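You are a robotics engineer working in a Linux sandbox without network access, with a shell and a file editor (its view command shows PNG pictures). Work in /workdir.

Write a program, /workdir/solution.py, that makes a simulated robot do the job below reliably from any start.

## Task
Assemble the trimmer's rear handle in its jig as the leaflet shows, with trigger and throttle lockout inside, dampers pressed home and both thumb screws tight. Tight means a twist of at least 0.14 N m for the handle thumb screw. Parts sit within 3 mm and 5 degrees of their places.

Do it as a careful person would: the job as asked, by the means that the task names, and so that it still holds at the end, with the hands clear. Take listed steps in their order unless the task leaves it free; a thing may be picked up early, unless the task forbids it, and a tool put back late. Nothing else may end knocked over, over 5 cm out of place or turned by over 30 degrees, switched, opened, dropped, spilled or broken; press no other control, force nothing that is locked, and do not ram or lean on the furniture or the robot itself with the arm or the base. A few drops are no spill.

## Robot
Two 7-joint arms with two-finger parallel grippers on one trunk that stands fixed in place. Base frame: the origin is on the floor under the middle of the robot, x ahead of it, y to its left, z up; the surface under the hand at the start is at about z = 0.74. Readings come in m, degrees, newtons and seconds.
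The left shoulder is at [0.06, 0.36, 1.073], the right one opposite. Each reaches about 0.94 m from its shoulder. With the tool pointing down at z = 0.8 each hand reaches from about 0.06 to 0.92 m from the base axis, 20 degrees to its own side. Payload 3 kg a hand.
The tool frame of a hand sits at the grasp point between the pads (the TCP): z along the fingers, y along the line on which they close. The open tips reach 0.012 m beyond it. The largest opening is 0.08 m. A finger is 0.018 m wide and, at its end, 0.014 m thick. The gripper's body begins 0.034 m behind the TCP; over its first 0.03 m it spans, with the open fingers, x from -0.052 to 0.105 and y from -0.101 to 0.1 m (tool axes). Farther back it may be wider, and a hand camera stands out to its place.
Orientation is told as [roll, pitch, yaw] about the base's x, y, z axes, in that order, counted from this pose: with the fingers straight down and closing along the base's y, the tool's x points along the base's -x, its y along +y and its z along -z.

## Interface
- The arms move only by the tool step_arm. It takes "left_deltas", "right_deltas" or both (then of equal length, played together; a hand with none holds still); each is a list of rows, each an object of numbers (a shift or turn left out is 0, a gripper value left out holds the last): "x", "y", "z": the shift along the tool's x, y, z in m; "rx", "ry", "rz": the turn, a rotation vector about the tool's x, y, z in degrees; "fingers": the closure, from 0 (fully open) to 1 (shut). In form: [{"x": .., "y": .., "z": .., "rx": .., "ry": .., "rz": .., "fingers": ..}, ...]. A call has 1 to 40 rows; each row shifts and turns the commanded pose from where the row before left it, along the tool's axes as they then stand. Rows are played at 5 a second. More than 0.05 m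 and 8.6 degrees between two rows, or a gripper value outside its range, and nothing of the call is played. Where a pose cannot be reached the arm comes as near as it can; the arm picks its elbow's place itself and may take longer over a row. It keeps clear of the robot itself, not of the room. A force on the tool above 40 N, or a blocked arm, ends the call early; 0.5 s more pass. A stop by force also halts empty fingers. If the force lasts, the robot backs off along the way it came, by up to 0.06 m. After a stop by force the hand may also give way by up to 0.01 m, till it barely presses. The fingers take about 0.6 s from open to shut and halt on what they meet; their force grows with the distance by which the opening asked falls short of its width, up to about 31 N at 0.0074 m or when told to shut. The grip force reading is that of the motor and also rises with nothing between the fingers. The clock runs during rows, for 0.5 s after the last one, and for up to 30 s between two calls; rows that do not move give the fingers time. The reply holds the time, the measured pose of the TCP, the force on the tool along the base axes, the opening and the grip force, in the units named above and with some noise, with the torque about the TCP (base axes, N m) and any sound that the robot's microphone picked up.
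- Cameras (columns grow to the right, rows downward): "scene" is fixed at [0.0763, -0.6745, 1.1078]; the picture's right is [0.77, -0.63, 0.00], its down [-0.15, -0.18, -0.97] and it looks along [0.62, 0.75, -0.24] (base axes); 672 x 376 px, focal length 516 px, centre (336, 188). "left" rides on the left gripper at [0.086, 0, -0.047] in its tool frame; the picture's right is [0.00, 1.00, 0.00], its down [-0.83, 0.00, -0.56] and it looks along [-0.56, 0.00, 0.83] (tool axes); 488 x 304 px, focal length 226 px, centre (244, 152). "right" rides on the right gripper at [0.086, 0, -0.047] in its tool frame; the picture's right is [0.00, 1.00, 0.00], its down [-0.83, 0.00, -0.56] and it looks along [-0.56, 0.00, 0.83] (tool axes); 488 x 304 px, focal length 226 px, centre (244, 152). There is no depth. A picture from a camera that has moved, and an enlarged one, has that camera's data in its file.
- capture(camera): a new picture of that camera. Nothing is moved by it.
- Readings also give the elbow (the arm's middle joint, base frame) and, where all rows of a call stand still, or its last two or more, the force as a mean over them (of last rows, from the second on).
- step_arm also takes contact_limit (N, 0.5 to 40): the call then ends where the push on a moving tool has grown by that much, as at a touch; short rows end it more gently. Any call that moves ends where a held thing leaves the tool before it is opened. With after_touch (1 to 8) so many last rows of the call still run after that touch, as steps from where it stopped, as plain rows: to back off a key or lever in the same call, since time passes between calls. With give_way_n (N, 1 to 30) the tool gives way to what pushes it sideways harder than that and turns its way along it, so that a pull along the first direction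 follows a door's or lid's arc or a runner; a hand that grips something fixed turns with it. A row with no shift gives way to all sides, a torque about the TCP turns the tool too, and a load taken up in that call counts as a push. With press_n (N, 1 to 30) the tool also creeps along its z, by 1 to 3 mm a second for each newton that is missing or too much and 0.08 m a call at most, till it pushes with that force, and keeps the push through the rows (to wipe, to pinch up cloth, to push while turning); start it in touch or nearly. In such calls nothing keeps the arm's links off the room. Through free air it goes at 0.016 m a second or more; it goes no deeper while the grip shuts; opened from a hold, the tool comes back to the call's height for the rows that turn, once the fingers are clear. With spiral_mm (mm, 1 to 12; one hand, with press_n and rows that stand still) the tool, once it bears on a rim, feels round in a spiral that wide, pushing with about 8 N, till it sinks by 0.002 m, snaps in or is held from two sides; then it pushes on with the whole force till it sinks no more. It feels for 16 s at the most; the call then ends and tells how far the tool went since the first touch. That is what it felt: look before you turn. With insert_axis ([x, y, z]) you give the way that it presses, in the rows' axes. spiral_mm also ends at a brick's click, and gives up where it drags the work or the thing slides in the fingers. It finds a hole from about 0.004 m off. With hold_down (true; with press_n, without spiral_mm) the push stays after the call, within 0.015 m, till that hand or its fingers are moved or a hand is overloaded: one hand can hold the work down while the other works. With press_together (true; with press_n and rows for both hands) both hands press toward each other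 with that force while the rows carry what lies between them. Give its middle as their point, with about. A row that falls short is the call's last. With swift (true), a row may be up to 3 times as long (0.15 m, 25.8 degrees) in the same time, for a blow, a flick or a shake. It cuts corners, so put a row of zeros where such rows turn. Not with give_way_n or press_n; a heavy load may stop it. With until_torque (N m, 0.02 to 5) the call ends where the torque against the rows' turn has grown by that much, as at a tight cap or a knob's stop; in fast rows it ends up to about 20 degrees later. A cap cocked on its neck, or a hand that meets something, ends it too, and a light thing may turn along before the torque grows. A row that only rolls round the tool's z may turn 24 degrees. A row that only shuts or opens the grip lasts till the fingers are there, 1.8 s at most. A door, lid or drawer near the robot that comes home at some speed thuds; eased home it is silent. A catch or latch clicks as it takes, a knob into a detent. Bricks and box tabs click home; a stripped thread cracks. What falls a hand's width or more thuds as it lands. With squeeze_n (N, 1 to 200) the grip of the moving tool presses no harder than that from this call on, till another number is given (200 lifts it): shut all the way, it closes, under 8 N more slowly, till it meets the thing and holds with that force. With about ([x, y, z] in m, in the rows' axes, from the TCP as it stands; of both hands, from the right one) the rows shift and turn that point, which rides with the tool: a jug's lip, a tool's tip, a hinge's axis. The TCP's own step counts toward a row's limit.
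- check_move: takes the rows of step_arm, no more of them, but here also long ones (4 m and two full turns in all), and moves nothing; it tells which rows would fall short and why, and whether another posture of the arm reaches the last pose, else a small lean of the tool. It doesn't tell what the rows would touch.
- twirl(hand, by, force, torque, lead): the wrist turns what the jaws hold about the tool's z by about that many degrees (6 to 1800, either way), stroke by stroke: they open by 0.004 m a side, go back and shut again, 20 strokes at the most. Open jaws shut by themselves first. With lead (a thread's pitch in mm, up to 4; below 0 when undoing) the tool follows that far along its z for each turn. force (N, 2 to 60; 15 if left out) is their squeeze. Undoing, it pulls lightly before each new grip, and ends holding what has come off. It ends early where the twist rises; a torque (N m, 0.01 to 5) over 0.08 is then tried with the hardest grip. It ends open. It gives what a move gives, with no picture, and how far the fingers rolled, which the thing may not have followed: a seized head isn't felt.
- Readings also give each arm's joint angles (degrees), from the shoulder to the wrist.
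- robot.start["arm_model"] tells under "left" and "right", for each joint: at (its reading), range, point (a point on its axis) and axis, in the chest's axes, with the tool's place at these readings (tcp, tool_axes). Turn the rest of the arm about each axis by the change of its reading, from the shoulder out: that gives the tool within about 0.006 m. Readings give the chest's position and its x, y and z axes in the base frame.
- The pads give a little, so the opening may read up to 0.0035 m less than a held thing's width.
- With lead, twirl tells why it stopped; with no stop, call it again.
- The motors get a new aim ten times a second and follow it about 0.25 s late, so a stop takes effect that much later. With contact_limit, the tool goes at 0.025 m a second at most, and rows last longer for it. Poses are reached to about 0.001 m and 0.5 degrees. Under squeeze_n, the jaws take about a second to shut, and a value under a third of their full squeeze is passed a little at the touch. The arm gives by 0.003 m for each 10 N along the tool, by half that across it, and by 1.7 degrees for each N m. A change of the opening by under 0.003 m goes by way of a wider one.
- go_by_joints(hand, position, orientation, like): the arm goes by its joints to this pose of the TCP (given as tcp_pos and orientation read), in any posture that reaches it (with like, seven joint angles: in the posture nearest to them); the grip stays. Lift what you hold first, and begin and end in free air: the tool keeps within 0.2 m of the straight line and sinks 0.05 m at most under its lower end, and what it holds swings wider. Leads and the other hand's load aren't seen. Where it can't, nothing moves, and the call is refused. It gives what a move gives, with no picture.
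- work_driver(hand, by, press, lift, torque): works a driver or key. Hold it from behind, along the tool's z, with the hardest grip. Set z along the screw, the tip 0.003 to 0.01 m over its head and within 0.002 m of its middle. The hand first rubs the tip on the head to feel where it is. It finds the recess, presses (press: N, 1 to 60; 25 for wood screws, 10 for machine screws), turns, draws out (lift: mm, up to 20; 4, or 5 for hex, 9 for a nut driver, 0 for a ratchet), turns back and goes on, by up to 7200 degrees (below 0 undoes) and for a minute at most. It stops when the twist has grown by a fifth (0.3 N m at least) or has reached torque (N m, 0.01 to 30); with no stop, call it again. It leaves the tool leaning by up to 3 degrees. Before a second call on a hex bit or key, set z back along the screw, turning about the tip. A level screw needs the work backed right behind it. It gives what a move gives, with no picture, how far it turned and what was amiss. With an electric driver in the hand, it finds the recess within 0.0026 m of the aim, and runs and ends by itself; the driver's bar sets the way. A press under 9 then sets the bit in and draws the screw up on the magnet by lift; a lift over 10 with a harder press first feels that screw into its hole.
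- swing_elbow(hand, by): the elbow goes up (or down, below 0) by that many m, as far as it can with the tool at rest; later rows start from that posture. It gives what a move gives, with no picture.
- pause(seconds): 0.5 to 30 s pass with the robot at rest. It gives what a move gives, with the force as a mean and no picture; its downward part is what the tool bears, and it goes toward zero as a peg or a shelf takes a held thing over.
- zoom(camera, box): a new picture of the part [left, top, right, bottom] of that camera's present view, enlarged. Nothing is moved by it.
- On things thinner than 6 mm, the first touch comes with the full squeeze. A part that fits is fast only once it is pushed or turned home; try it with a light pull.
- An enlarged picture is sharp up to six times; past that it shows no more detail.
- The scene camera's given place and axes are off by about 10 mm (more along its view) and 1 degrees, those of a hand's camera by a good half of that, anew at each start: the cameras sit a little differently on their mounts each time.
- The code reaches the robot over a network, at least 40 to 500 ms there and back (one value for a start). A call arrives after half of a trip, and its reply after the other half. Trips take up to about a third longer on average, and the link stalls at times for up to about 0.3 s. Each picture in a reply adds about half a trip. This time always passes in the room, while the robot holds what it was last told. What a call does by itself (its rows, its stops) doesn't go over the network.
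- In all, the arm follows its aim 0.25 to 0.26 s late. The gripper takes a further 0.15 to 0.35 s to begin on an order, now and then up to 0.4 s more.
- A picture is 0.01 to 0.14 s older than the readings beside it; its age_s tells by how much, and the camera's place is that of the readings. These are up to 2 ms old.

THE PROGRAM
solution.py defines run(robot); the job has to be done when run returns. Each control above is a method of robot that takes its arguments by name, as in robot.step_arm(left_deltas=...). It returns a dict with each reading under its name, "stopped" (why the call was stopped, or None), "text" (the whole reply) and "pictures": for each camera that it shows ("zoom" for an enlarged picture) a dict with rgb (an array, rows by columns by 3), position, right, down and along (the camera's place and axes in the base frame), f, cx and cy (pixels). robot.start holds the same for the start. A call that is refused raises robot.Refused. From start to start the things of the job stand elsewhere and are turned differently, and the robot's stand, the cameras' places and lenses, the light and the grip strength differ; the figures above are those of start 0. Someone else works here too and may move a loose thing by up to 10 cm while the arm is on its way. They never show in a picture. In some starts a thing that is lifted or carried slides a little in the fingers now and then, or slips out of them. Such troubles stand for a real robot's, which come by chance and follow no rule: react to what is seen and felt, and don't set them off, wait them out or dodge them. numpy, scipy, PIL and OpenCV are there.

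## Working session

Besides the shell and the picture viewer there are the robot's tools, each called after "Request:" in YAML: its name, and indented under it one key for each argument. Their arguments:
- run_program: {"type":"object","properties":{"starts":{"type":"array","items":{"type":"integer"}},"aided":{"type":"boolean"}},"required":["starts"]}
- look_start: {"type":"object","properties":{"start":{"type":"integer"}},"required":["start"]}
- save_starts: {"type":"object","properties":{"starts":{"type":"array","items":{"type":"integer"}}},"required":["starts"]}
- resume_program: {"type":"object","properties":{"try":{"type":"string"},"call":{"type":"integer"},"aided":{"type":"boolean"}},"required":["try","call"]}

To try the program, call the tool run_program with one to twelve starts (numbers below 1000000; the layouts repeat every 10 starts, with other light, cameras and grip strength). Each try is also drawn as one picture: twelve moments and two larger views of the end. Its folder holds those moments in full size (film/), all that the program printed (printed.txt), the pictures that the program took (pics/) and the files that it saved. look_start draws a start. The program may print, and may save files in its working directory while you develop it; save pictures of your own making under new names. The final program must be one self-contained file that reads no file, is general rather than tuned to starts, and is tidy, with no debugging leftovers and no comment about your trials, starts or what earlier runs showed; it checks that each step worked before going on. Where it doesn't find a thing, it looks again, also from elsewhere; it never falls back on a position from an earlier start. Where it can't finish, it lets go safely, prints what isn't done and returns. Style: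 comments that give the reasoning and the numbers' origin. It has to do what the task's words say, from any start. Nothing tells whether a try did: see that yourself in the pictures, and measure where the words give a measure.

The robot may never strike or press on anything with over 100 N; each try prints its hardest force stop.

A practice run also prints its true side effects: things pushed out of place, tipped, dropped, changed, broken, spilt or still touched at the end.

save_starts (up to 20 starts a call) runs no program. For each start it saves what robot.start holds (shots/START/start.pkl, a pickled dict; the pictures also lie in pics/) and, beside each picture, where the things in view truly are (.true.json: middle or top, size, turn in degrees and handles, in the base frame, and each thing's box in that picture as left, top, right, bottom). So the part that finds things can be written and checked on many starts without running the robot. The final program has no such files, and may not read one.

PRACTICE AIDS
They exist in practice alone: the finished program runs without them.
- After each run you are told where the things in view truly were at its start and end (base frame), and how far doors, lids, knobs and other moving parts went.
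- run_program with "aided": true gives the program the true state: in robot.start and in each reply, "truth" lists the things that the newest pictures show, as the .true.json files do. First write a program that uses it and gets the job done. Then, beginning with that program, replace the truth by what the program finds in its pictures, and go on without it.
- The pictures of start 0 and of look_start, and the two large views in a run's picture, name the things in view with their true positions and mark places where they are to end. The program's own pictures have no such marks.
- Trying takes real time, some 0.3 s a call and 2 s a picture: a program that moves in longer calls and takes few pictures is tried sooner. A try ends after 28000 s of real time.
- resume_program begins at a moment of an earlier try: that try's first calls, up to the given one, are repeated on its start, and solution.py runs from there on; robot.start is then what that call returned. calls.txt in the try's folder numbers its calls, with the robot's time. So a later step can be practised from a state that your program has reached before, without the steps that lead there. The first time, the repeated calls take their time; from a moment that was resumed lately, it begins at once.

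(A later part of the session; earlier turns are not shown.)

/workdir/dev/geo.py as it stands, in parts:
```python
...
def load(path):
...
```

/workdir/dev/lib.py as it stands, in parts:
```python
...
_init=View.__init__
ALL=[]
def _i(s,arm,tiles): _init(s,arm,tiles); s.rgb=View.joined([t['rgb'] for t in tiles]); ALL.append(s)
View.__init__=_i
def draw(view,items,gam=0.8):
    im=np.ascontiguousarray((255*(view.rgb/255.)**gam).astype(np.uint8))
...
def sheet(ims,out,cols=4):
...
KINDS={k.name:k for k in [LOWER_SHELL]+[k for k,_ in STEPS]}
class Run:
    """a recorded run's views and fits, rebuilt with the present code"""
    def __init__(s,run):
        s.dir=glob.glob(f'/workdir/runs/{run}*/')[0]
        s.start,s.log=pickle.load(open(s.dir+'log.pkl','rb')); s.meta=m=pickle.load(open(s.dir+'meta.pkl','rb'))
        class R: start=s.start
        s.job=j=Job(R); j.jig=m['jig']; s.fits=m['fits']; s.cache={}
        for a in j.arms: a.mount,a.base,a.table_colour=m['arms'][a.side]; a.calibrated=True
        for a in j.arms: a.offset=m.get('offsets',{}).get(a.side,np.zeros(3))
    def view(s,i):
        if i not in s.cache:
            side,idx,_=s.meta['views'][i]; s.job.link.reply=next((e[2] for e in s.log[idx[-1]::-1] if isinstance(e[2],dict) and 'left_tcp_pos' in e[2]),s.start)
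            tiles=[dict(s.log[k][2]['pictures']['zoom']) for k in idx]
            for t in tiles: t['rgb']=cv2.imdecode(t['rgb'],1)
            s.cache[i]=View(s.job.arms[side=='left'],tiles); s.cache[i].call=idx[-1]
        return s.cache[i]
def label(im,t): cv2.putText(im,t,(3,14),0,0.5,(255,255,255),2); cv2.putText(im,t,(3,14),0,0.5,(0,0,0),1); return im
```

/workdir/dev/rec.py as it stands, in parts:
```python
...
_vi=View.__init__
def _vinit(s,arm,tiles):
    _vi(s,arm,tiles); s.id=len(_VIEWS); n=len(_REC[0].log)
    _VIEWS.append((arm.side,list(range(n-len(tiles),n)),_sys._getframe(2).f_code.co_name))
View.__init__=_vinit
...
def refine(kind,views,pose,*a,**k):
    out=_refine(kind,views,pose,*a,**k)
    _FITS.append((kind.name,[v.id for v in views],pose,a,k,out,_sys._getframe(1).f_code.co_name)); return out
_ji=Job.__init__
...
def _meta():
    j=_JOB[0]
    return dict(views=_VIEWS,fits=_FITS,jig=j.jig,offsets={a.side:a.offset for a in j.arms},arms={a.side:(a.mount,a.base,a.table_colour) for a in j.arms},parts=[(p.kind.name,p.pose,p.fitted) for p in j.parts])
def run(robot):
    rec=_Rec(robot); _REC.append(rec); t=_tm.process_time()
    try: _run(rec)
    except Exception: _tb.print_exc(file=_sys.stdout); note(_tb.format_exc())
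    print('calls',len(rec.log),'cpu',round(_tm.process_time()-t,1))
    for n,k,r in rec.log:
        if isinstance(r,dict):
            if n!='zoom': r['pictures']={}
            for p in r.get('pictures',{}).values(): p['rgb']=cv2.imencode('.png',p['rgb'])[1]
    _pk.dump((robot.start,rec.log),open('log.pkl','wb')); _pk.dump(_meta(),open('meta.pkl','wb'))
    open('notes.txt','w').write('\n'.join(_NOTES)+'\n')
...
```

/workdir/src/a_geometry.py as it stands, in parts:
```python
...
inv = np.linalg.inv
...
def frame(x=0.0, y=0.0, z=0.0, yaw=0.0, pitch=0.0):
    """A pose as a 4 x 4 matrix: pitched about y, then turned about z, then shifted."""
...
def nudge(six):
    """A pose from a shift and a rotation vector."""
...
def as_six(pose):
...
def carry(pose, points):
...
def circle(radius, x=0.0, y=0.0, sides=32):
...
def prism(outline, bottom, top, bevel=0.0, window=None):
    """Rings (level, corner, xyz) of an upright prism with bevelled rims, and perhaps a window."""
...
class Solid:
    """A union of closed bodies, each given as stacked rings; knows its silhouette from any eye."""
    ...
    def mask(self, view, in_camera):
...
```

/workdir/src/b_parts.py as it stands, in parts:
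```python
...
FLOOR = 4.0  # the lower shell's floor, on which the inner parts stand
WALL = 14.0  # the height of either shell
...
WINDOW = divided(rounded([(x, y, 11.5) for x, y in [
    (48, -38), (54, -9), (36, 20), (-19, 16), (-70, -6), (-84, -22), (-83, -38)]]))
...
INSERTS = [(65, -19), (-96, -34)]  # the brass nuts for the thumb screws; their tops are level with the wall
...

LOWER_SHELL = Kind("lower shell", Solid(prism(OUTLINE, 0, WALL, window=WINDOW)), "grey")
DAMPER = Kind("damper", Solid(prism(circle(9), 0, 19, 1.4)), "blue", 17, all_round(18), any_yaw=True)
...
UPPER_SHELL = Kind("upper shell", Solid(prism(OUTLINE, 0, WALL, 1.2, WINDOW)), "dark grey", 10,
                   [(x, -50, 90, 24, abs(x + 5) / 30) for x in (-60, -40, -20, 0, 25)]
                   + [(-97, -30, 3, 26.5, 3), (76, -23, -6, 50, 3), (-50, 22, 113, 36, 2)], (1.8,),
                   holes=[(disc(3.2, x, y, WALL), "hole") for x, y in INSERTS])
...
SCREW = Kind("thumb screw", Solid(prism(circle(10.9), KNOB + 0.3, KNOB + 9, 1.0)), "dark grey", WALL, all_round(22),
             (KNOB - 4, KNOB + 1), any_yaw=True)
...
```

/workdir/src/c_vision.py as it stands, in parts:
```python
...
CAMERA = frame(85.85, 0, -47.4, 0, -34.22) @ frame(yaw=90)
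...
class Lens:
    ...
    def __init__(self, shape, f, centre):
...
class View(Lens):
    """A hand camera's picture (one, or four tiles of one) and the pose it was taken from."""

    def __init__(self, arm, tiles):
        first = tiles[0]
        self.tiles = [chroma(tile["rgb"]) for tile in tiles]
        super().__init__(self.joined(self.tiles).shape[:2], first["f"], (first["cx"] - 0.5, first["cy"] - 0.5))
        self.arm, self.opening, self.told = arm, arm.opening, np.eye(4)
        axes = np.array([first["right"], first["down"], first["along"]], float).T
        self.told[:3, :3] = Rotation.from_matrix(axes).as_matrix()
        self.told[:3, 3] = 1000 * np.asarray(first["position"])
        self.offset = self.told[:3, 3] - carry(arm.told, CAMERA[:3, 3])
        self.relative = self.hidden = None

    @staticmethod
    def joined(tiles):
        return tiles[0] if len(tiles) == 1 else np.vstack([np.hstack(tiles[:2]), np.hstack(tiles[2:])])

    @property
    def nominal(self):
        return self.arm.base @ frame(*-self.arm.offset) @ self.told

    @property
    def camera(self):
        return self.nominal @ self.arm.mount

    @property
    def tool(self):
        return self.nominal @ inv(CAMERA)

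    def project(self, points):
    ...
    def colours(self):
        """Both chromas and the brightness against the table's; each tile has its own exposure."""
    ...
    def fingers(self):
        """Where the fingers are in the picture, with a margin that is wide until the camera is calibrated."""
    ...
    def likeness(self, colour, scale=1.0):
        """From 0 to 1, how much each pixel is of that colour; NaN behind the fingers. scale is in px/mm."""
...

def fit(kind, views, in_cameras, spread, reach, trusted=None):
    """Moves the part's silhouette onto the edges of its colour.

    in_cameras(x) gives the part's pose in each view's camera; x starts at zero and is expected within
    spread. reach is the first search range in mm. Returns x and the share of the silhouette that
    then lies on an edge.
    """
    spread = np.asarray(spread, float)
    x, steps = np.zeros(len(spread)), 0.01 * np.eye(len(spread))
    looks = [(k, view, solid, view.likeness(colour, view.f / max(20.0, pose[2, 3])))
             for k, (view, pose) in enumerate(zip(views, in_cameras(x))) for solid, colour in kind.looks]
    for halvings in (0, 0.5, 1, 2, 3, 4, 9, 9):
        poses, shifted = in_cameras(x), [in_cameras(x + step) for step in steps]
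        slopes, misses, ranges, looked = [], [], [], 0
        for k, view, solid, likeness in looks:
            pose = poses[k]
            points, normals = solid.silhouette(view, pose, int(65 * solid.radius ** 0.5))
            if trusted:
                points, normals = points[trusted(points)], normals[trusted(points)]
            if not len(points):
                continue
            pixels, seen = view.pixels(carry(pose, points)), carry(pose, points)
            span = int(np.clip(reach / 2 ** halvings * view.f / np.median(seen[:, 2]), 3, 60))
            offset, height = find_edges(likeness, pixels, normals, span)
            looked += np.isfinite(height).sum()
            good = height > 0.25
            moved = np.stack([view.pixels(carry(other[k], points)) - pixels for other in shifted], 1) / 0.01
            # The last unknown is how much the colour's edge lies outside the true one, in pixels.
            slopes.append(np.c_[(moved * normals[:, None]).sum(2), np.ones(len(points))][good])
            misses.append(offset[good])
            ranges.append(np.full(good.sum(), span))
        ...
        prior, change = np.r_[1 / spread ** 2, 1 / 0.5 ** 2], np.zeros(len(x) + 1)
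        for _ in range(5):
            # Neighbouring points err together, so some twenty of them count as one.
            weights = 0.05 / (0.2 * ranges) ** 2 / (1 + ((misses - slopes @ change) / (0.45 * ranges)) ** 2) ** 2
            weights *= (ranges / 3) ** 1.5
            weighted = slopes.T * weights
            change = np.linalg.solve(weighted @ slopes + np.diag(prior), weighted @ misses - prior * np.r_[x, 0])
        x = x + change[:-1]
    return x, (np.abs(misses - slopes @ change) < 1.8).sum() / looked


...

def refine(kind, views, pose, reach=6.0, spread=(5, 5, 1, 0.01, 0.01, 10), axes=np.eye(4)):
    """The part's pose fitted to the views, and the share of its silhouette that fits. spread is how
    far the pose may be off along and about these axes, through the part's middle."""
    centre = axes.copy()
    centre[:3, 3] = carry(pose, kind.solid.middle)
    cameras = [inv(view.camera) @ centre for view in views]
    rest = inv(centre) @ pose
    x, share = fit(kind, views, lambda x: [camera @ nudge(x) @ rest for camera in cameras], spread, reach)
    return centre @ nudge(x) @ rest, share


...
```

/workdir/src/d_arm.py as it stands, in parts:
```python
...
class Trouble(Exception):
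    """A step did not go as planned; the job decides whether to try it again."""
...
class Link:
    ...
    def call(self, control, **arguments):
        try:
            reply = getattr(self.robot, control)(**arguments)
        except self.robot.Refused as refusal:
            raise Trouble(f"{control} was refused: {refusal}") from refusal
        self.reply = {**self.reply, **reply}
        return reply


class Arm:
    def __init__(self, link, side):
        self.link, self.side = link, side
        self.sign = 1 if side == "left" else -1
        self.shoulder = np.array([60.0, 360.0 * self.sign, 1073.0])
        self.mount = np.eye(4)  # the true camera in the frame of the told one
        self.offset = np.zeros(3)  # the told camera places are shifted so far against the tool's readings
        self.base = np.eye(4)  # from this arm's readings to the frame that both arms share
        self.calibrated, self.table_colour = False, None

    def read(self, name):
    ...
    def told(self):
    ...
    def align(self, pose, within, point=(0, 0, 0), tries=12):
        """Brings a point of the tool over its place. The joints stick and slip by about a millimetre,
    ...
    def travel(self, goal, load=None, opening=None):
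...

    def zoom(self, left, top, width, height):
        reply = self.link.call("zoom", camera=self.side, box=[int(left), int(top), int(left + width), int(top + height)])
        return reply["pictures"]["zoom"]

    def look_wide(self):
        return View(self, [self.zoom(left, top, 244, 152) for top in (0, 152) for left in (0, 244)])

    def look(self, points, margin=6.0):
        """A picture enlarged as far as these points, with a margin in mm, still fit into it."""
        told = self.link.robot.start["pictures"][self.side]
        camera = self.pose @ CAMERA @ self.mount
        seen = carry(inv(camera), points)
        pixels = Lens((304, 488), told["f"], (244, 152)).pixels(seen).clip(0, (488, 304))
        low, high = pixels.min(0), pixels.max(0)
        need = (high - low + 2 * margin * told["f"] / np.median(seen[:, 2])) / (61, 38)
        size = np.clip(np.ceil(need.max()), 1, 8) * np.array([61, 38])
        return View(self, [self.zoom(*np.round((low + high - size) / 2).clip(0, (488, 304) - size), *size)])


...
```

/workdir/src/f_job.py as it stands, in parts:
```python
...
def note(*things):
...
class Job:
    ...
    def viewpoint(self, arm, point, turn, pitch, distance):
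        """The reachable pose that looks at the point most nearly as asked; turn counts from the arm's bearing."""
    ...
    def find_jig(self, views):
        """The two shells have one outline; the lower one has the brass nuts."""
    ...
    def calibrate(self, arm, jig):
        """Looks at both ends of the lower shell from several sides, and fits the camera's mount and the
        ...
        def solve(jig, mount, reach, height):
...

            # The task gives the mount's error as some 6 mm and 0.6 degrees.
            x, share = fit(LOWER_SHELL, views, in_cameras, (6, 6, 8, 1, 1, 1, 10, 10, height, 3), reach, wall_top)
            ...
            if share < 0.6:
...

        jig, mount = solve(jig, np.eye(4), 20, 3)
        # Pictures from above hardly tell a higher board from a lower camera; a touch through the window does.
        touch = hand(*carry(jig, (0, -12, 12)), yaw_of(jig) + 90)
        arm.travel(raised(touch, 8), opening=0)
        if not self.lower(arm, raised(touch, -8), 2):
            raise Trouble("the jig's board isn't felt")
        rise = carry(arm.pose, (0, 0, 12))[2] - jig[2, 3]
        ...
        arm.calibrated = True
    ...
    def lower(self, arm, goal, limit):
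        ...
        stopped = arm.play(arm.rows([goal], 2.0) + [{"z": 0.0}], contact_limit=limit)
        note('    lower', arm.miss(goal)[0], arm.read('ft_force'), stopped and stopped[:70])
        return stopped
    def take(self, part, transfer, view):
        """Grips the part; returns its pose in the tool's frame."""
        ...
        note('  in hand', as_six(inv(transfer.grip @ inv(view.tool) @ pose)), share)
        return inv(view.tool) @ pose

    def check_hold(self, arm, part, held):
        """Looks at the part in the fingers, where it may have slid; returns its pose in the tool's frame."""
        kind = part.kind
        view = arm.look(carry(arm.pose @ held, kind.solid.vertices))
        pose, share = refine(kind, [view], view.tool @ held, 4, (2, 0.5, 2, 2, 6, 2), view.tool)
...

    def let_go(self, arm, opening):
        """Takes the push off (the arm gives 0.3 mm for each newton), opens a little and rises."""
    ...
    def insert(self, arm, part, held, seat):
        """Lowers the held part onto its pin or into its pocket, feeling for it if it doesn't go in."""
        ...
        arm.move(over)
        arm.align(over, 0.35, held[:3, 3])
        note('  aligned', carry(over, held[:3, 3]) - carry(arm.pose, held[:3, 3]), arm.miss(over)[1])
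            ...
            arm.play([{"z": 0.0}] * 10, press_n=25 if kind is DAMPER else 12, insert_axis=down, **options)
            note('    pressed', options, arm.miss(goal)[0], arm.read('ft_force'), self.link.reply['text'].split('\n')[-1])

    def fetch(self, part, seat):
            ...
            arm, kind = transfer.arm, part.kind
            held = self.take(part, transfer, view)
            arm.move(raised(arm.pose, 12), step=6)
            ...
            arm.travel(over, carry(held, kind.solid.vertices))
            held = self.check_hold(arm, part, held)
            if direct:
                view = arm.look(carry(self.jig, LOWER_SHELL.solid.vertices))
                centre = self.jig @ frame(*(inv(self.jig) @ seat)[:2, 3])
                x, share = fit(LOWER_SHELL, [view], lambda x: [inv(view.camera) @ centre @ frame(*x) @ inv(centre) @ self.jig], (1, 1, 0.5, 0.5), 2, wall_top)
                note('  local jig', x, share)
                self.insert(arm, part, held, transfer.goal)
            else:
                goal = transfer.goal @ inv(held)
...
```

```bash
cd /workdir; for s in 0 1; do grep -v '^  File\|^    [a-z~^]\|^Trace' runs/012_start$s/notes.txt | grep -E "calib|hold|lower|press|left at|spring|local|in hand" | sed 's/stopped in row.*hand)//; s/the force on the tool.*//; s/; the commanded.*//' | cut -c1-170; echo; done; grep calib runs/012_start[34]/notes.txt | grep -v File | cut -c1-150
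```

```text
 29 calibrated right [3.23 -0.64 1.64 -0.08 0.76 -0.25] [769.08 -4.4 751.7 0 -0 -90.01] 0.84
 31     lower [-0.62 0.1 -8.6] [-0.8, -0.2, 0.0] : 
 32 calibrated right [3.26 -0.29 1.16 -0.05 0.76 -0.25] [769.01 -4.46 752.29 0 -0 -90] 0.83
 60 calibrated left [-1.78 0.33 5.4 0.23 -0.08 0.37] [769.25 -4.25 751.05 -0 -0 -89.89] 0.81
 62     lower [-0.45 0.53 -9.05] [0.0, 0.3, 0.4] : 
 63 calibrated left [-1.77 0.86 4.49 0.29 -0.09 0.44] [769.16 -4.16 752.09 -0 -0 -89.96] 0.81
 63 return spring [(np.float32(1.15), 758, -198, 0), (np.float64(0.61), 677, -596, 0), (np.float64(0.6), 675, -231, 0), (np.float64(0.59), 971, -620, 0)]
 68     lower [1.21 -0.13 0.96] [0.0, 1.0, -0.5] None
 73   in hand [-0.85 -0.3 -0.49 0.14 -0.01 -0.11] 1.00
 76   hold [0.83 0.08 -0.32 0.3 -1.09 -0.03] moved 0.14 1.00 16.40
 77   local jig [-0.44 0.32 0.19 0] 0.82
 79     lower [-0.28 -0.28 -14.9] [-0.6, 0.3, 0.2] : 
 80     pressed {} [-0.28 0.22 1.3] [-14.0, -4.9, 23.5] heard: snap
 86   left at [-1.24 0.08 0.34 0.43 0.58 0.94] 0.81 time 119.30
 90     lower [-1.99 0.12 -0.46] [0.1, -0.8, 0.1] None
 95   in hand [0.58 -0.37 -0.11 0.13 0.28 0.13] 0.90
 98   hold [-1.05 0.12 1.09 0.13 -2 -0.04] moved 0.38 1.00 16.50
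 99   local jig [0.88 1.36 -0.22 0.51] 0.85
102     lower [0.2 -0.59 -2.81] [-0.1, -0.1, 0.4] : 
106   left at [0.76 -0.4 1.67 -0.5 -0.15 1] 0.80 time 142.90
110     lower [-0.46 0.55 -0.8] [-0.1, 0.2, 0.6] None
114   in hand [0.2 0.87 0.35 -0.24 -0.13 -1.1] 1.00
117   hold [-0.45 0.16 0.4 0.33 -0.9 -0.61] moved 0.14 0.95 10.90
118   local jig [-0.53 0.36 0.11 0.01] 0.79
121     lower [-0.31 -0.25 -2.56] [0.5, -0.1, -0.3] : 
125   left at [0.03 0.12 -0.34 0.27 -0.17 0.6] 0.75 time 165.00
129     lower [0.12 -0.1 -0.47] [-0.4, -0.9, -0.1] None
133   in hand [0.45 0.16 -0.14 -0.13 -0.03 -1.03] 0.76
136   hold [-1.14 -0.49 -0.23 -0.51 7.08 -0.14] moved 1.12 0.93 18.90
137   local jig [-0.92 0.65 -0.59 0.27] 0.95
151     lower [-0.11 -0.34 -3.66] [0.0, 0.0, 0.2] : 
152     pressed {} [-0.51 -0.64 -1.16] [-6.9, -4.1, 12.6] chest axes: [[1.0, 0.0, 0.0005], [0.0, 1.0, 0.0], [-0.0005, 0.0, 1.0]]
158   left at [-0.51 -1.53 1.7 0.72 -0.25 -0.13] 0.62 time 204.50
158 plan return spring right direct cost 3.73 pitch 12.00 grip [0.51 -1.89 24.38] stretch 640.02 697.25
162   spring [758.31 -197.87 740.28 0 -0 33.5] 0.59 [32.5, 35.0]
162 plan return spring right direct cost 3.71 pitch 12.00 grip [0.51 -1.89 24.38] stretch 663.38 697.25
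164   measured return spring 1 [758.7 -197.92 740.29 -0 0 33.5] change [0.39 -0.05 0.02] 0.71
164 plan return spring right direct cost 2.76 pitch 12.00 grip [0.51 -1.89 24.38] stretch 663.74 697.25
167     lower [1.47 0.48 -0.12] [-0.5, -0.1, -0.2] None
168   measured return spring 2 [758.74 -197.93 740.17 -0 -0 33.5] change [0.03 -0.01 -0.13] 0.53
172   in hand [0.06 -0.59 0.22 0.32 -0.07 -0.06] 0.58
175   hold [-4.21 -0.11 3 -0.18 17.01 -0] moved 2.52 0.44 8.80
176   local jig [0.51 0.86 -0.25 0.08] 0.79

 28 calibrated right [2.31 -0.98 -0.44 -1.14 0.16 0.46] [768.91 -4.33 751.61 0 0 -90.02] 0.81
 30     lower [0.31 -0.13 -8.69] [0.9, -0.6, -0.9] : 
 31 calibrated right [2.43 -0.7 -0.98 -1.14 0.14 0.45] [768.82 -4.39 752.29 0 0 -90.02] 0.81
 60 calibrated left [1.91 -2.5 -9.01 -0.15 0.09 0.22] [768.89 -4.15 751.35 0 -0 -90] 0.84
 62     lower [0.49 0.65 -9.15] [0.5, -0.3, 0.3] : 
 63 calibrated left [1.99 -2.12 -9.93 -0.16 0.06 0.3] [768.77 -4.08 752.49 0 -0 -90.08] 0.84
 63 return spring [(np.float32(0.97), 641, -150, 0), (np.float64(0.6), 978, -175, 0), (np.float64(0.59), 682, -588, 0), (np.float64(0.58), 802, -143, 0)]
 69     lower [-0.73 -0.23 1.46] [0.4, -1.4, -0.7] None
 74   in hand [-0.37 -0.71 -0.65 0.11 -0.18 -0.1] 1.00
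 77   hold [-0.41 0.04 0.41 0.27 -0.21 -0.08] moved 0.11 0.95 16.60
 78   local jig [-0.55 0.65 0.55 0.16] 0.81
 82     lower [-0.07 -0.37 -2.26] [-0.2, 0.0, 0.6] : 
 86   left at [-0.28 -1.2 0.79 0.11 0.29 -1.53] 0.87 time 124.00
 90     lower [-0.32 -0.02 0.43] [-0.1, 0.2, 0.1] None
 94   in hand [0.67 0.48 -0.39 0.2 0.23 0.13] 0.75
 97   hold [-0.79 0.03 0.84 0.34 -1.93 -0.01] moved 0.31 1.00 16.10
 98   local jig [-0.53 1.25 0.03 0.38] 0.85
105     lower [0.73 -0.38 -2] [-0.5, -0.8, 2.8] None
109   left at [1.24 0.85 2.11 -0.28 -0.44 1.25] 0.81 time 151.80
113     lower [-1.62 0.12 -1.16] [0.8, 1.0, -1.4] None
118   in hand [0.04 -0.17 -0.17 -0.1 -0.12 -0.1] 0.74
121   hold [-0.05 -0.09 0.14 0.12 -1.2 -0.02] moved 0.19 1.00 11.00
123     lower [-0.24 0.51 -4.63] [-0.5, 0.1, 0.5] : 
127   left at [0.69 -0.16 0.03 -0.36 0.07 0.47] 0.95 time 179.40
131     lower [-0.05 0.23 -1.11] [0.4, -1.2, 0.3] None
135   in hand [0.11 0.21 0.5 -0.13 0.08 0.08] 0.99
138   hold [-0.24 0.08 0.15 0.17 0.08 -0.01] moved 0.06 0.91 10.70
139   local jig [-1.04 0.39 0.07 0.23] 0.90
142     lower [-0.35 0.03 -11.51] [0.4, 0.4, -0.9] : 
143     pressed {'spiral_mm': 3} [-1.35 -1.67 -0.41] [-0.4, -1.3, 0.7] : it sank and bears again, or is held from two sides
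147   left at [-1.1 1.01 0.57 -0.11 -0.54 0.15] 0.70 time 213.00
151     lower [-0.83 0.27 0.5] [0.0, -0.6, -0.7] None
156   in hand [-0.49 0.71 0.34 0.28 -0.08 -0.15] 0.76
159   hold [-0.54 -0.01 0.69 -0.24 -1.68 -0.42] moved 0.26 0.68 18.70
160   local jig [-0.86 0.23 -0.07 -0.17] 0.57
167     lower [0.13 -0.27 -10.39] [0.7, -0.1, -0.1] : 
168     pressed {'spiral_mm': 3} [1.43 -1.47 -2.29] [-0.4, -0.3, 1.0] : it sank and bears again, or is held from two sides
172   left at [-0.33 -0.82 1.71 -0.43 0.01 0.84] 0.72 time 248.50
172 plan return spring right direct cost 3.61 pitch -12.00 grip [0.98 -1.7 24.38] stretch 548.71 696.52
<run_path>.Trouble: the return spring isn't where it was

runs/012_start3/notes.txt: 32 calibrated right [2.71 -3.46 4.05 0.36 0.06 0.01] [769.04 -153.99 752.27 0 -0 -89.95] 0.86
runs/012_start3/notes.txt: 36 calibrated right [2.72 -3.49 4.11 0.36 0.06 0.01] [769.04 -153.99 752.2 0 -0 -89.95] 0.86
runs/012_start3/notes.txt: 64 calibrated left [0.28 0.78 2 0.22 -0.37 0.08] [769.07 -153.85 751.23 -0 -0 -90.06] 0.83
runs/012_start3/notes.txt:    jig = self.calibrate(arm, self.find_jig(views))
runs/012_start4/notes.txt: 28 calibrated right [0.71 -6.93 -4.97 -0.56 0.28 0.57] [769.14 -53.97 751.69 -0 -0 -89.97] 0.84
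runs/012_start4/notes.txt: 31 calibrated right [0.93 -6.78 -5.42 -0.58 0.23 0.58] [769.07 -54 752.29 -0 -0 -90] 0.84
runs/012_start4/notes.txt: 60 calibrated left [-0.42 5.31 4.55 -0.39 -0.5 -0.42] [769 -53.77 751.66 -0 -0 -90.05] 0.81
runs/012_start4/notes.txt:    jig = self.calibrate(arm, self.find_jig(views))
```

```bash
cd /workdir/dev; cat > t12.py <<'EOF'
from lib import *
r=Run('012_start0'); n=len(r.meta['views']); ims=[]
for v in range(n-7,n): V=r.view(v); ims.append(label(draw(V,[]),f"{v} {r.meta['views'][v][2]}"))
r=Run('012_start1'); n=len(r.meta['views'])
for v in range(n-1,n): V=r.view(v); ims.append(label(draw(V,[]),f"{v} {r.meta['views'][v][2]}"))
sheet(ims,'a',4)
EOF
python3 t12.py
```

```text
(no output)
```

View /workdir/pics/a.png

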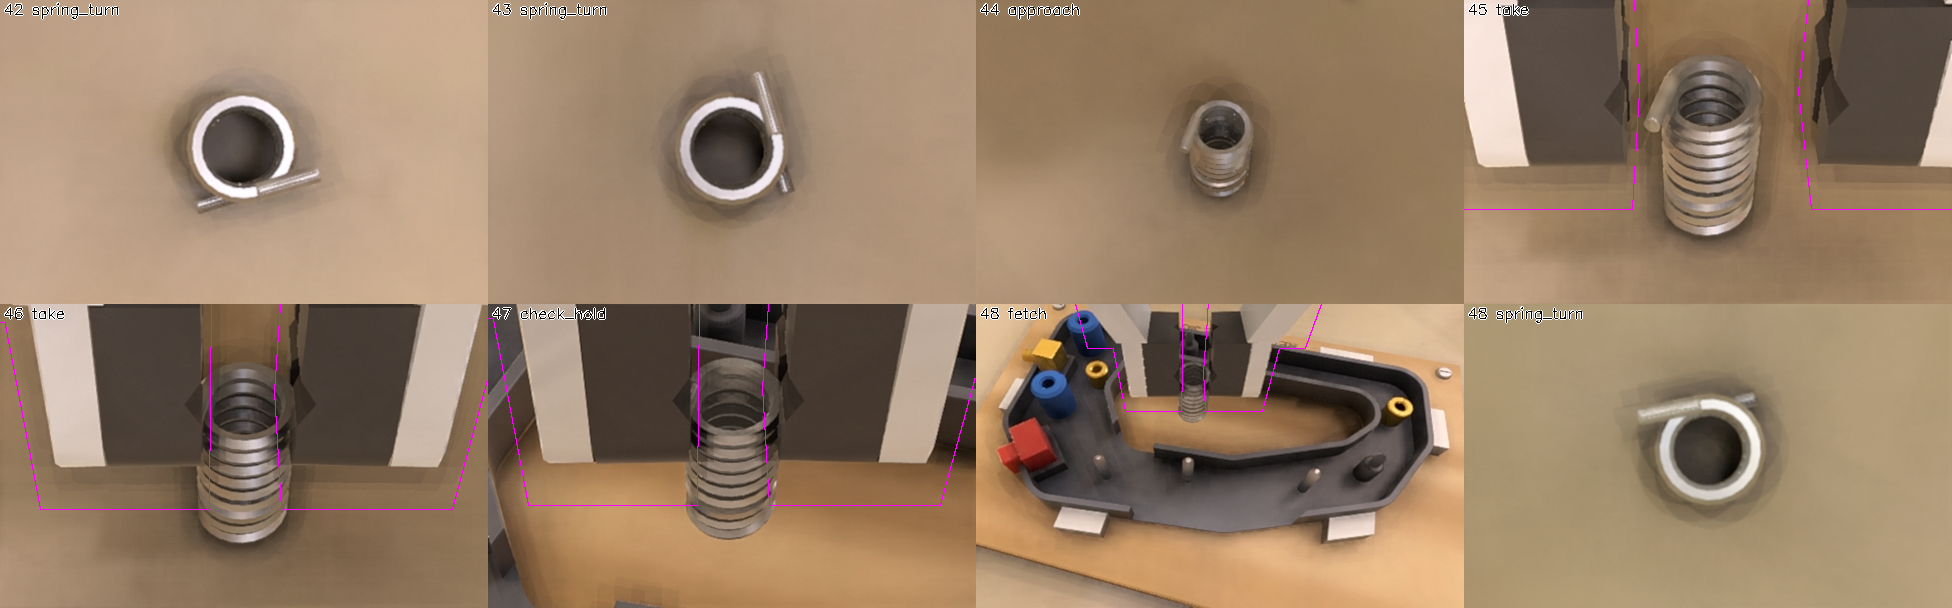

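```bash
cd /workdir/dev; cat > t13.py <<'EOF'
from lib import *
for run in ['011_start0','012_start0','012_start1']:
    start,log=pickle.load(open(f'/workdir/runs/{run}/log.pkl','rb'))
    print(run,[(i,r['heard'],[x for x in k if 'deltas' not in x],k.get('press_n')) for i,(n,k,r) in enumerate(log) if 'heard' in r])
start,log=pickle.load(open(f'/workdir/runs/012_start0/log.pkl','rb'))
class R: pass
R.start=start; job=Job(R); a=job.arms[0]; C=a.told.copy(); q0=np.array(a.read('joint angles'))
for i,(n,k,r) in enumerate(log[:152]):
    job.link.reply={**job.link.reply,**r}
    if n=='step_arm' and 'right_deltas' in k:
        for row in k['right_deltas']: C=C@nudge([1000*row.get(x,0) for x in 'xyz']+[row.get(x,0) for x in('rx','ry','rz')])
        q=np.array(a.read('joint angles'))
        if r['stopped'] or 'press_n' in k: C=a.told.copy()
        if i>125 or 105<i<122: print(i,len(k['right_deltas']),'e',(a.told[:3,3]-C[:3,3]).round(1),as_six(a.told@inv(C))[3:].round(1),'dq',(q-q0).round(1),'S' if r['stopped'] else '')
        q0=q
EOF
python3 t13.py
```

```text
011_start0 [(81, 'snap', ['press_n', 'insert_axis', 'spiral_mm'], 25), (104, 'snap', ['press_n', 'insert_axis', 'spiral_mm'], 25)]
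012_start0 [(79, 'snap', ['press_n', 'insert_axis'], 25), (101, 'snap', ['contact_limit'], None)]
012_start1 [(81, 'snap', ['contact_limit'], None), (104, 'snap', ['contact_limit'], None)]
106 9 e [-0.  -0.2 -0.7] [0.1 0.  0.1] dq [ -5.5 -19.6  -8.5  35.6   8.8 -18.5  39.7] 
108 3 e [-0.6  0.1 -0.9] [-0.1 -0.1  0.1] dq [ 1.4  6.3 -1.6 -1.6 -2.7 -5.   0.9] 
109 7 e [-0.1 -0.5 -0.1] [0.1 0.2 0. ] dq [-0.3  1.7  0.1 -0.8  0.  -0.5 -0.3] 
111 1 e [-0.1 -0.5  0.1] [0.1 0.2 0. ] dq [0.1 0.  0.  0.  0.  0.  0. ] 
112 1 e [-0.1 -0.5  0.1] [0.1 0.2 0. ] dq [0. 0. 0. 0. 0. 0. 0.] 
114 3 e [-0.2 -0.7  0. ] [0.1 0.2 0. ] dq [-0.5 -1.6  0.5  0.5  0.4  1.1 -0.3] 
115 11 e [-0.4  0.1 -0.4] [ 0.1  0.  -0.2] dq [  4.7  17.6   9.2 -40.5  -6.9  25.2 -40.6] 
118 2 e [-0.2 -1.2 -0.7] [ 0.1 -0.1  0.1] dq [ 0.3  3.7 -0.8 -1.1 -1.  -2.6 -0.3] 
119 1 e [-0.2 -0.6 -0. ] [ 0.1 -0.1  0.3] dq [ 0.2 -0.1  0.  -0.1  0.   0.2  0.1] 
120 10 e [0. 0. 0.] [ 0.  0. -0.] dq [ 0.3  1.7 -0.3 -0.8 -0.2 -0.8  0.5] S
121 1 e [0. 0. 0.] [ 0.  0. -0.] dq [0. 0. 0. 0. 0. 0. 0.] 
127 3 e [ 0.3 -0.  -0.3] [ 0.2  0.2 -0.2] dq [ 0.1  5.9  0.3 -3.4 -0.3 -2.1 -0.4] 
128 8 e [0.2 0.1 0.2] [ 0.1  0.2 -0.2] dq [ 0.   1.5  0.  -0.9 -0.2 -0.8 -0.3] 
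130 1 e [0.2 0.  0.2] [ 0.1  0.2 -0.2] dq [0. 0. 0. 0. 0. 0. 0.] 
131 1 e [0.2 0.  0.2] [ 0.1  0.2 -0.2] dq [0. 0. 0. 0. 0. 0. 0.] 
133 3 e [ 0.8 -0.8 -0.3] [ 0.1  0.2 -0.2] dq [-0.1 -1.4  0.   0.8  0.   0.6  0.1] 
134 17 e [ 0.6 -1.2 -0.5] [ 0.1 -0.1  0.2] dq [ 24.9   1.6 -27.5  -7.8   7.   15.3 101.8] 
137 2 e [ 0.6 -0.3 -0.3] [ 0.3  0.1 -0.1] dq [ 2.9  4.7 -3.2 -0.8 -3.2 -3.9  5.6] 
138 1 e [ 0.2 -1.3 -1.3] [-0.  -0.1 -0.3] dq [ 0.3  0.  -0.3  0.6 -0.2 -0.6  0.2] 
139 1 e [ 1.  -0.8 -0.5] [0.2 0.2 0.1] dq [-0.4  0.   0.4 -0.5  0.1  0.4 -0.7] 
140 1 e [ 0.4 -1.4 -0.7] [-0.   0.1  0.2] dq [ 0.4 -0.3 -0.3  0.8 -0.2 -0.6  0.2] 
141 1 e [ 0.8 -0.7 -0.1] [-0.1 -0.1 -0.2] dq [ 0.   0.3 -0.1 -0.6  0.   0.4  0.6] 
142 1 e [-0.2 -1.  -0.5] [0.1 0.2 0.1] dq [-0.2 -0.4  0.4  0.6  0.2 -0.2 -0.8] 
143 1 e [ 0.5 -0.1 -0.3] [-0.2  0.1 -0.1] dq [ 0.1  0.5 -0.3 -0.7 -0.2  0.3  0.7] 
144 1 e [ 0.8 -0.3  0.1] [-0.1  0.  -0.2] dq [-0.1 -0.2  0.1  0.1  0.1 -0.1 -0.2] 
145 1 e [ 0.2 -0.9 -0.7] [-0.1  0.  -0.3] dq [ 0.1 -0.1  0.   0.5  0.  -0.3  0. ] 
146 1 e [ 0.7 -0.5 -0.7] [-0.2 -0.  -0.4] dq [-0.1  0.2  0.  -0.4  0.   0.2  0. ] 
147 1 e [ 0.7 -0.2 -0.8] [-0.2 -0.   0. ] dq [ 0.  -0.2  0.1  0.3 -0.1 -0.3 -0.4] 
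148 1 e [ 0.2 -0.7 -0.2] [-0.2 -0.1  0.2] dq [ 0.1 -0.3  0.   0.5  0.  -0.2 -0.1] 
149 1 e [ 0.3 -0.6 -0.7] [ 0.1  0.3 -0. ] dq [-0.3  0.4  0.2 -0.9  0.3  0.8  0.2] 
150 9 e [0. 0. 0.] [-0. -0.  0.] dq [-0.2  1.3  0.2 -0.4 -0.2 -1.3  0.2] S
151 10 e [0. 0. 0.] [-0.  0.  0.] dq [-0.1  0.2  0.1 -0.4  0.   0.1  0. ] 
```

```bash
cd /workdir/src; python3 - <<'EOF'
p='c_vision.py'; s=open(p).read()
s=s.replace('''        return self.arm.base @ frame(*-self.arm.offset) @ self.told''','''        return frame(*-self.arm.offset) @ self.told''')
s=s.replace('''    def __init__(self, arm, tiles):
        first = tiles[0]
''','''    def __init__(self, arm, boxes):
        self.boxes = [[int(edge) for edge in box] for box in boxes]
        tiles = [arm.link.call("zoom", camera=arm.side, box=box)["pictures"]["zoom"] for box in self.boxes]
        first = tiles[0]
''')
s=s.replace("def fit(kind, views, in_cameras, spread, reach, trusted=None):","def fit(kind, views, in_cameras, spread, reach, trusted=None, others=()):")
s=s.replace('''    for halvings in (0, 0.5, 1, 2, 3, 4, 9, 9):''','''    for _, view, _, likeness in looks:
        for solid, pose in others:
            likeness[cv2.dilate(solid.mask(view, inv(view.camera) @ pose), np.ones((5, 5))) > 0] = np.nan
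    for halvings in (0, 0.5, 1, 2, 3, 4, 9, 9):''')
s=s.replace('''            span = int(np.clip(reach / 2 ** halvings * view.f / np.median(seen[:, 2]), 3, 60))''','''            span = int(np.clip(max(reach / 2 ** halvings, 0.5) * view.f / np.median(seen[:, 2]), 3, 60))''')
s=s.replace("(np.abs(misses - slopes @ change) < 1.8).sum() / looked","(np.abs(misses - slopes @ change) < 0.6 * ranges).sum() / looked")
s=s.replace("axes=np.eye(4)):","axes=np.eye(4), **options):").replace("for camera in cameras], spread, reach)","for camera in cameras], spread, reach, **options)")
s+='''

def edge_directions(view, scale):
    """Each pixel's edge direction as a doubled angle, which a change of light or background leaves alone."""
    picture = cv2.GaussianBlur(np.dstack(view.colours()), (0, 0), max(0.7, 0.1 * scale))
    dy, dx = np.gradient(picture * np.float32(scale), axis=(0, 1))
    energy = (dx * dx + dy * dy).sum(2) + 0.3 ** 2  # an edge counts from a contrast of 30 % per mm on
    return np.dstack([(dx * dx - dy * dy).sum(2), 2 * (dx * dy).sum(2)]) / energy[..., None]


def slide(kind, before, after, held):
    """Compares two pictures of a part in the fingers: its shift in mm, and how well it matches unshifted."""
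    pose = inv(before.camera) @ before.tool @ held
    scale = before.scale(before.tool[:3, 3])
    roam = int(6 * scale)
    inside = cv2.dilate(kind.solid.mask(before, pose), np.ones((int(scale) | 1,) * 2)) * ~before.fingers()
    old = edge_directions(before, scale) * inside[..., None]
    new = np.pad(edge_directions(after, scale), ((roam, roam), (roam, roam), (0, 0)))
    scores = cv2.matchTemplate(new, old, cv2.TM_CCORR) / (old * old).sum()
    return (np.array(cv2.minMaxLoc(scores)[3]) - roam) / scale, scores[roam, roam], scores.max()
'''
open(p,'w').write(s)

p='d_arm.py'; s=open(p).read()
s=s.replace('''        self.base = np.eye(4)  # from this arm's readings to the frame that both arms share
''','')
s=s.replace('''    @property
    def told(self):''','''    @property
    def pose(self):''').replace('''    @property
    def pose(self):
        return self.base @ self.told

''','')
a=s.index('    def zoom(self'); b=s.index('    def look(self')
s=s[:a]+'''    def look_wide(self):
        return View(self, [(left, top, left + 244, top + 152) for top in (0, 152) for left in (0, 244)])

'''+s[b:]
s=s.replace('''        return View(self, [self.zoom(*np.round((low + high - size) / 2).clip(0, (488, 304) - size), *size)])''','''        corner = np.round((low + high - size) / 2).clip(0, (488, 304) - size)
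        return View(self, [(*corner, *corner + size)])''')
open(p,'w').write(s)
p='c_vision.py'; s=open(p).read()
s=s.replace("carry(arm.told, CAMERA","carry(arm.pose, CAMERA")
open(p,'w').write(s)

p='b_parts.py'; s=open(p).read()
s=s.replace('''window=WINDOW)), "grey")''','''window=WINDOW)), "grey",
                   holes=[(Solid(prism(circle(5.5, x, y), FLOOR, WALL)), "yellow") for x, y in INSERTS])''')
open(p,'w').write(s)

p='f_job.py'; s=open(p).read()
s=s.replace('''        jig, mount = solve(jig, np.eye(4), 20, 3)
''','''        jig, mount = solve(jig, np.eye(4), 20, 3)
        if self.jig is not None:
            _, arm.mount = solve(self.jig, mount, 4, 0.05)
            arm.calibrated = True
            return self.jig
''')
s=s.replace('''            jig = self.calibrate(arm, self.find_jig(views))
            if self.jig is None:
                self.jig = jig
            arm.base = self.jig @ inv(jig)
''','''            self.jig = self.calibrate(arm, self.find_jig(views) if self.jig is None else self.jig)
''')
s=s.replace('''        return inv(view.tool) @ pose

    def check_hold(self, arm, part, held):''','''        return inv(view.tool) @ pose, view

    def check_hold(self, arm, part, held, before):''')
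a=s.index("        view = arm.look(carry(arm.pose @ held, kind.solid.vertices))"); b=s.index("    def let_go(")
s=s[:a]+'''        view = View(arm, before.boxes)
        shift, same, best = slide(kind, before, view, held)
        pose, share = refine(kind, [view], view.tool @ held, 4, (2, 0.5, 2, 2, 6, 2), view.tool)
        note('  hold', shift, same, best, 'fit', as_six(inv(view.tool) @ pose @ inv(held)), share, arm.opening)
        if np.linalg.norm(shift) < 0.4 and same > 0.2:
            return held
        if share < 0.25:
            raise Trouble(f"the {kind.name} isn't seen in the fingers")
        return inv(view.tool) @ pose

    def inspect(self, arm):
        """Looks down on the jig. The lower shell has a millimetre of play in it, so it is measured anew."""
        arm.travel(self.viewpoint(arm, carry(self.jig, (0, 0, WALL)), -arm.sign * 180, 34, 180))
        view = arm.look(carry(self.jig, LOWER_SHELL.solid.vertices))
        others = [(part.kind.solid, part.pose) for part in self.parts if part.fitted]
        pose, share = refine(LOWER_SHELL, [view], self.jig, 3, (2, 2, 0.01, 0.01, 0.01, 1), trusted=wall_top, others=others)
        note('  shell', as_six(pose), share, 'change', as_six(inv(self.jig) @ pose))
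        if share > 0.4:
            self.jig = pose

'''+s[b:]
s=s.replace("held = self.take(part, transfer, view)","held, view = self.take(part, transfer, view)").replace("self.check_hold(arm, part, held)","self.check_hold(arm, part, held, view)")
a=s.index("                view = arm.look(carry(self.jig, LOWER_SHELL.solid.vertices))\n                centre"); b=s.index("                self.insert(arm, part, held")
s=s[:a]+s[b:]
s=s.replace('''            if direct:
                return

    def tighten''','''            if direct:
                part.fitted = True
                if kind not in (UPPER_SHELL, SCREW):
                    self.inspect(arm)
                return

    def tighten''')
s=s.replace("arm.align(over, 0.35, held[:3, 3])","arm.align(over, 0.45, held[:3, 3], 8)")
s=s.replace("stopped and stopped[:70])","stopped and 'touch', self.link.reply.get('heard'))").replace("self.link.reply['text'].split('\\n')[-1])","self.link.reply.get('heard'), (self.link.reply['stopped'] or '')[28:130])")
open(p,'w').write(s)
p='d_arm.py'; s=open(p).read()
s=s.replace("        self.reply = {**self.reply, **reply}\n","        if \"time_s\" in reply:  # a picture comes without readings\n            self.reply = reply\n")
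open(p,'w').write(s)

p='../dev/rec.py'; s=open(p).read()
s=s.replace("def _vinit(s,arm,tiles):\n    _vi(s,arm,tiles)","def _vinit(s,arm,tiles):\n    _vi(s,arm,tiles)").replace("_sys._getframe(2).f_code.co_name))","_sys._getframe(1 if _sys._getframe(1).f_code.co_name[:4]!='look' else 2).f_code.co_name))")
s=s.replace("(a.mount,a.base,a.table_colour)","(a.mount,None,a.table_colour)").replace("pose,a,k,out","pose,a,{},out")
s=s.replace("except Exception: _tb.print_exc(file=_sys.stdout); note(_tb.format_exc())","except Exception as e: print(repr(e)); note(_tb.format_exc())")
open(p,'w').write(s)
p='../dev/lib.py'; s=open(p).read()
s=s.replace("def _i(s,arm,tiles): _init(s,arm,tiles); s.rgb=View.joined([t['rgb'] for t in tiles]); ALL.append(s)\nView.__init__=_i\n","")
s=s.replace("s.cache[i]=View(s.job.arms[side=='left'],tiles); s.cache[i].call=idx[-1]","it=iter(tiles); s.job.link.call=lambda *a,**k:{'pictures':{'zoom':next(it)}}\n            s.cache[i]=V=View(s.job.arms[side=='left'],[s.log[k][1]['box'] for k in idx]); V.call=idx[-1]; V.rgb=View.joined([t['rgb'] for t in tiles]); V.who=_")
s=s.replace("a.mount,a.base,a.table_colour=","a.mount,_,a.table_colour=")
open(p,'w').write(s)
EOF
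cd ../dev; cat > t14.py <<'EOF'
from lib import *
for run in sys.argv[1:]:
    r=Run(run); prev=None
    for name,vs,p0,a,k,(p,share),who in r.fits:
        if who=='take': prev=vs[0],p
        if who=='check_hold':
            A,B=r.view(prev[0]),r.view(vs[0])
            if A.boxes==B.boxes: print(name,slide(KINDS[name],A,B,inv(A.tool)@prev[1]))
EOF
python3 t14.py 012_start0 012_start1; ./build.sh rec
```

```text
cable guide (array([0., 0.]), np.float32(0.72917163), np.float32(0.72917163))
1331 solution.py
```

Request:
run_program:
  starts: [0,3,4]

```text
start 0: the program ran to its end; ended at 811 s after 325 calls; force stops 0; side effects: none; picture: runs/013_start0/film.png
truly, at the start (base frame, m): upper handle shell middle [0.823, 0.277, 0.747], turned 61.0 degrees; throttle trigger middle [0.604, 0.191, 0.749], turned 40.0 degrees; throttle lockout lever middle [0.582, 0.339, 0.749], turned 49.0 degrees; return spring middle [0.758, -0.198, 0.749], turned 31.0 degrees; stop switch middle [0.83, -0.155, 0.749], turned -46.0 degrees; throttle cable guide middle [0.629, -0.225, 0.749], turned -140.0 degrees; vibration damper middle [0.671, -0.248, 0.749], turned 23.0 degrees; vibration damper middle [0.722, -0.23, 0.749], turned 90.0 degrees; handle thumb screw middle [0.899, -0.304, 0.757], turned -135.0 degrees; handle thumb screw middle [0.893, -0.139, 0.757], turned 56.0 degrees; line eyelet middle [0.665, -0.41, 0.75], turned -90.0 degrees; screw block middle [0.85, -0.25, 0.753], turned -90.0 degrees; line eyelet middle [0.665, -0.485, 0.75], turned -84.0 degrees; line head housing middle [0.795, -0.48, 0.761], turned -80.0 degrees; lower handle shell middle [0.769, 0.001, 0.763], turned -90.0 degrees; feed spring middle [0.67, -0.59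, 0.747], turned -90.0 degrees
truly, at the end (base frame, m): upper handle shell middle [0.769, 0.001, 0.773], turned -90.0 degrees; throttle trigger middle [0.79, -0.032, 0.765], turned -90.0 degrees; throttle lockout lever middle [0.808, 0.019, 0.765], turned -90.0 degrees; return spring middle [0.799, -0.004, 0.765], turned -97.0 degrees; stop switch middle [0.81, -0.083, 0.765], turned -135.0 degrees; throttle cable guide middle [0.751, -0.102, 0.765], turned -90.0 degrees; handle thumb screw middle [0.735, 0.092, 0.777], turned -148.0 degrees; handle thumb screw middle [0.751, -0.069, 0.777], turned 25.0 degrees; line eyelet middle [0.665, -0.41, 0.75], turned -90.0 degrees; line head housing middle [0.795, -0.48, 0.761], turned -80.0 degrees
calls 325 cpu 38.0

start 3: the program ran to its end; ended at 131 s after 94 calls; force stops 0; side effects: none; picture: runs/013_start3/film.png
truly, at the start (base frame, m): upper handle shell middle [0.785, 0.109, 0.747], turned -106.0 degrees; throttle trigger middle [0.625, -0.098, 0.749], turned 156.0 degrees; throttle lockout lever middle [0.653, 0.219, 0.749], turned -90.0 degrees; return spring middle [0.884, -0.136, 0.749], turned -112.0 degrees; stop switch middle [0.728, -0.46, 0.749], turned 9.0 degrees; throttle cable guide middle [0.622, -0.317, 0.749], turned -13.0 degrees; vibration damper middle [0.762, -0.306, 0.749], turned -1.0 degrees; vibration damper middle [0.612, -0.487, 0.749], turned -50.0 degrees; handle thumb screw middle [0.693, -0.296, 0.757], turned -166.0 degrees; handle thumb screw middle [0.778, -0.356, 0.757], turned 104.0 degrees; line eyelet middle [0.665, -0.56, 0.75], turned -90.0 degrees
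truly, at the end (base frame, m): upper handle shell middle [0.785, 0.109, 0.747], turned -106.0 degrees; throttle trigger middle [0.625, -0.098, 0.749], turned 156.0 degrees; throttle lockout lever middle [0.653, 0.219, 0.749], turned -90.0 degrees; stop switch middle [0.728, -0.46, 0.749], turned 9.0 degrees; throttle cable guide middle [0.622, -0.317, 0.749], turned -13.0 degrees; vibration damper middle [0.774, -0.235, 0.766], turned 117.0 degrees; vibration damper middle [0.575, -0.449, 0.75], turned -42.0 degrees; handle thumb screw middle [0.693, -0.296, 0.757], turned -166.0 degrees; handle thumb screw middle [0.778, -0.356, 0.757], turned 104.0 degrees; line eyelet middle [0.665, -0.56, 0.75], turned -90.0 degrees; screw block middle [0.85, -0.4, 0.753], turned -90.0 degrees; lower handle shell middle [0.769, -0.149, 0.763], turned -90.0 degrees; cracked pulley middle [0.795, 0.545, 0.756], turned -90.0 degrees
Trouble("the damper isn't where it was")
calls 94 cpu 23.0

start 4: the program ran to its end; ended at 779 s after 335 calls; force stops 0; side effects: none; picture: runs/013_start4/film.png
truly, at the start (base frame, m): upper handle shell middle [0.839, 0.283, 0.747], turned -169.0 degrees; throttle trigger middle [0.653, 0.174, 0.749], turned -119.0 degrees; throttle lockout lever middle [0.796, 0.141, 0.749], turned -27.0 degrees; return spring middle [0.723, 0.144, 0.749], turned -117.0 degrees; stop switch middle [0.698, -0.256, 0.749], turned 88.0 degrees; throttle cable guide middle [0.654, -0.164, 0.749], turned 50.0 degrees; vibration damper middle [0.66, -0.385, 0.749], turned -53.0 degrees; vibration damper middle [0.619, -0.381, 0.749], turned -60.0 degrees; handle thumb screw middle [0.788, -0.25, 0.757], turned 168.0 degrees;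 handle thumb screw middle [0.799, -0.434, 0.757], turned -45.0 degrees; line eyelet middle [0.665, -0.46, 0.75], turned -90.0 degrees; line eyelet middle [0.665, -0.535, 0.75], turned -84.0 degrees; lower handle shell middle [0.769, -0.049, 0.763], turned -90.0 degrees; screw block middle [0.85, -0.3, 0.753], turned -90.0 degrees; line head housing middle [0.795, -0.53, 0.761], turned -80.0 degrees; feed spring middle [0.67, -0.64, 0.747], turned -90.0 degrees
truly, at the end (base frame, m): upper handle shell middle [0.769, -0.048, 0.773], turned -90.0 degrees; throttle trigger middle [0.789, -0.081, 0.765], turned -90.0 degrees; throttle lockout lever middle [0.808, -0.031, 0.765], turned -91.0 degrees; return spring middle [0.798, -0.053, 0.765], turned -87.0 degrees; stop switch middle [0.809, -0.132, 0.765], turned -136.0 degrees; throttle cable guide middle [0.751, -0.15, 0.765], turned -90.0 degrees; handle thumb screw middle [0.751, -0.118, 0.777], turned 154.0 degrees; handle thumb screw middle [0.735, 0.043, 0.777], turned 68.0 degrees; line eyelet middle [0.665, -0.46, 0.75], turned -90.0 degrees; line head housing middle [0.795, -0.53, 0.761], turned -80.0 degrees; cracked pulley middle [0.795, 0.645, 0.756], turned -90.0 degrees
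calls 335 cpu 40.6
```

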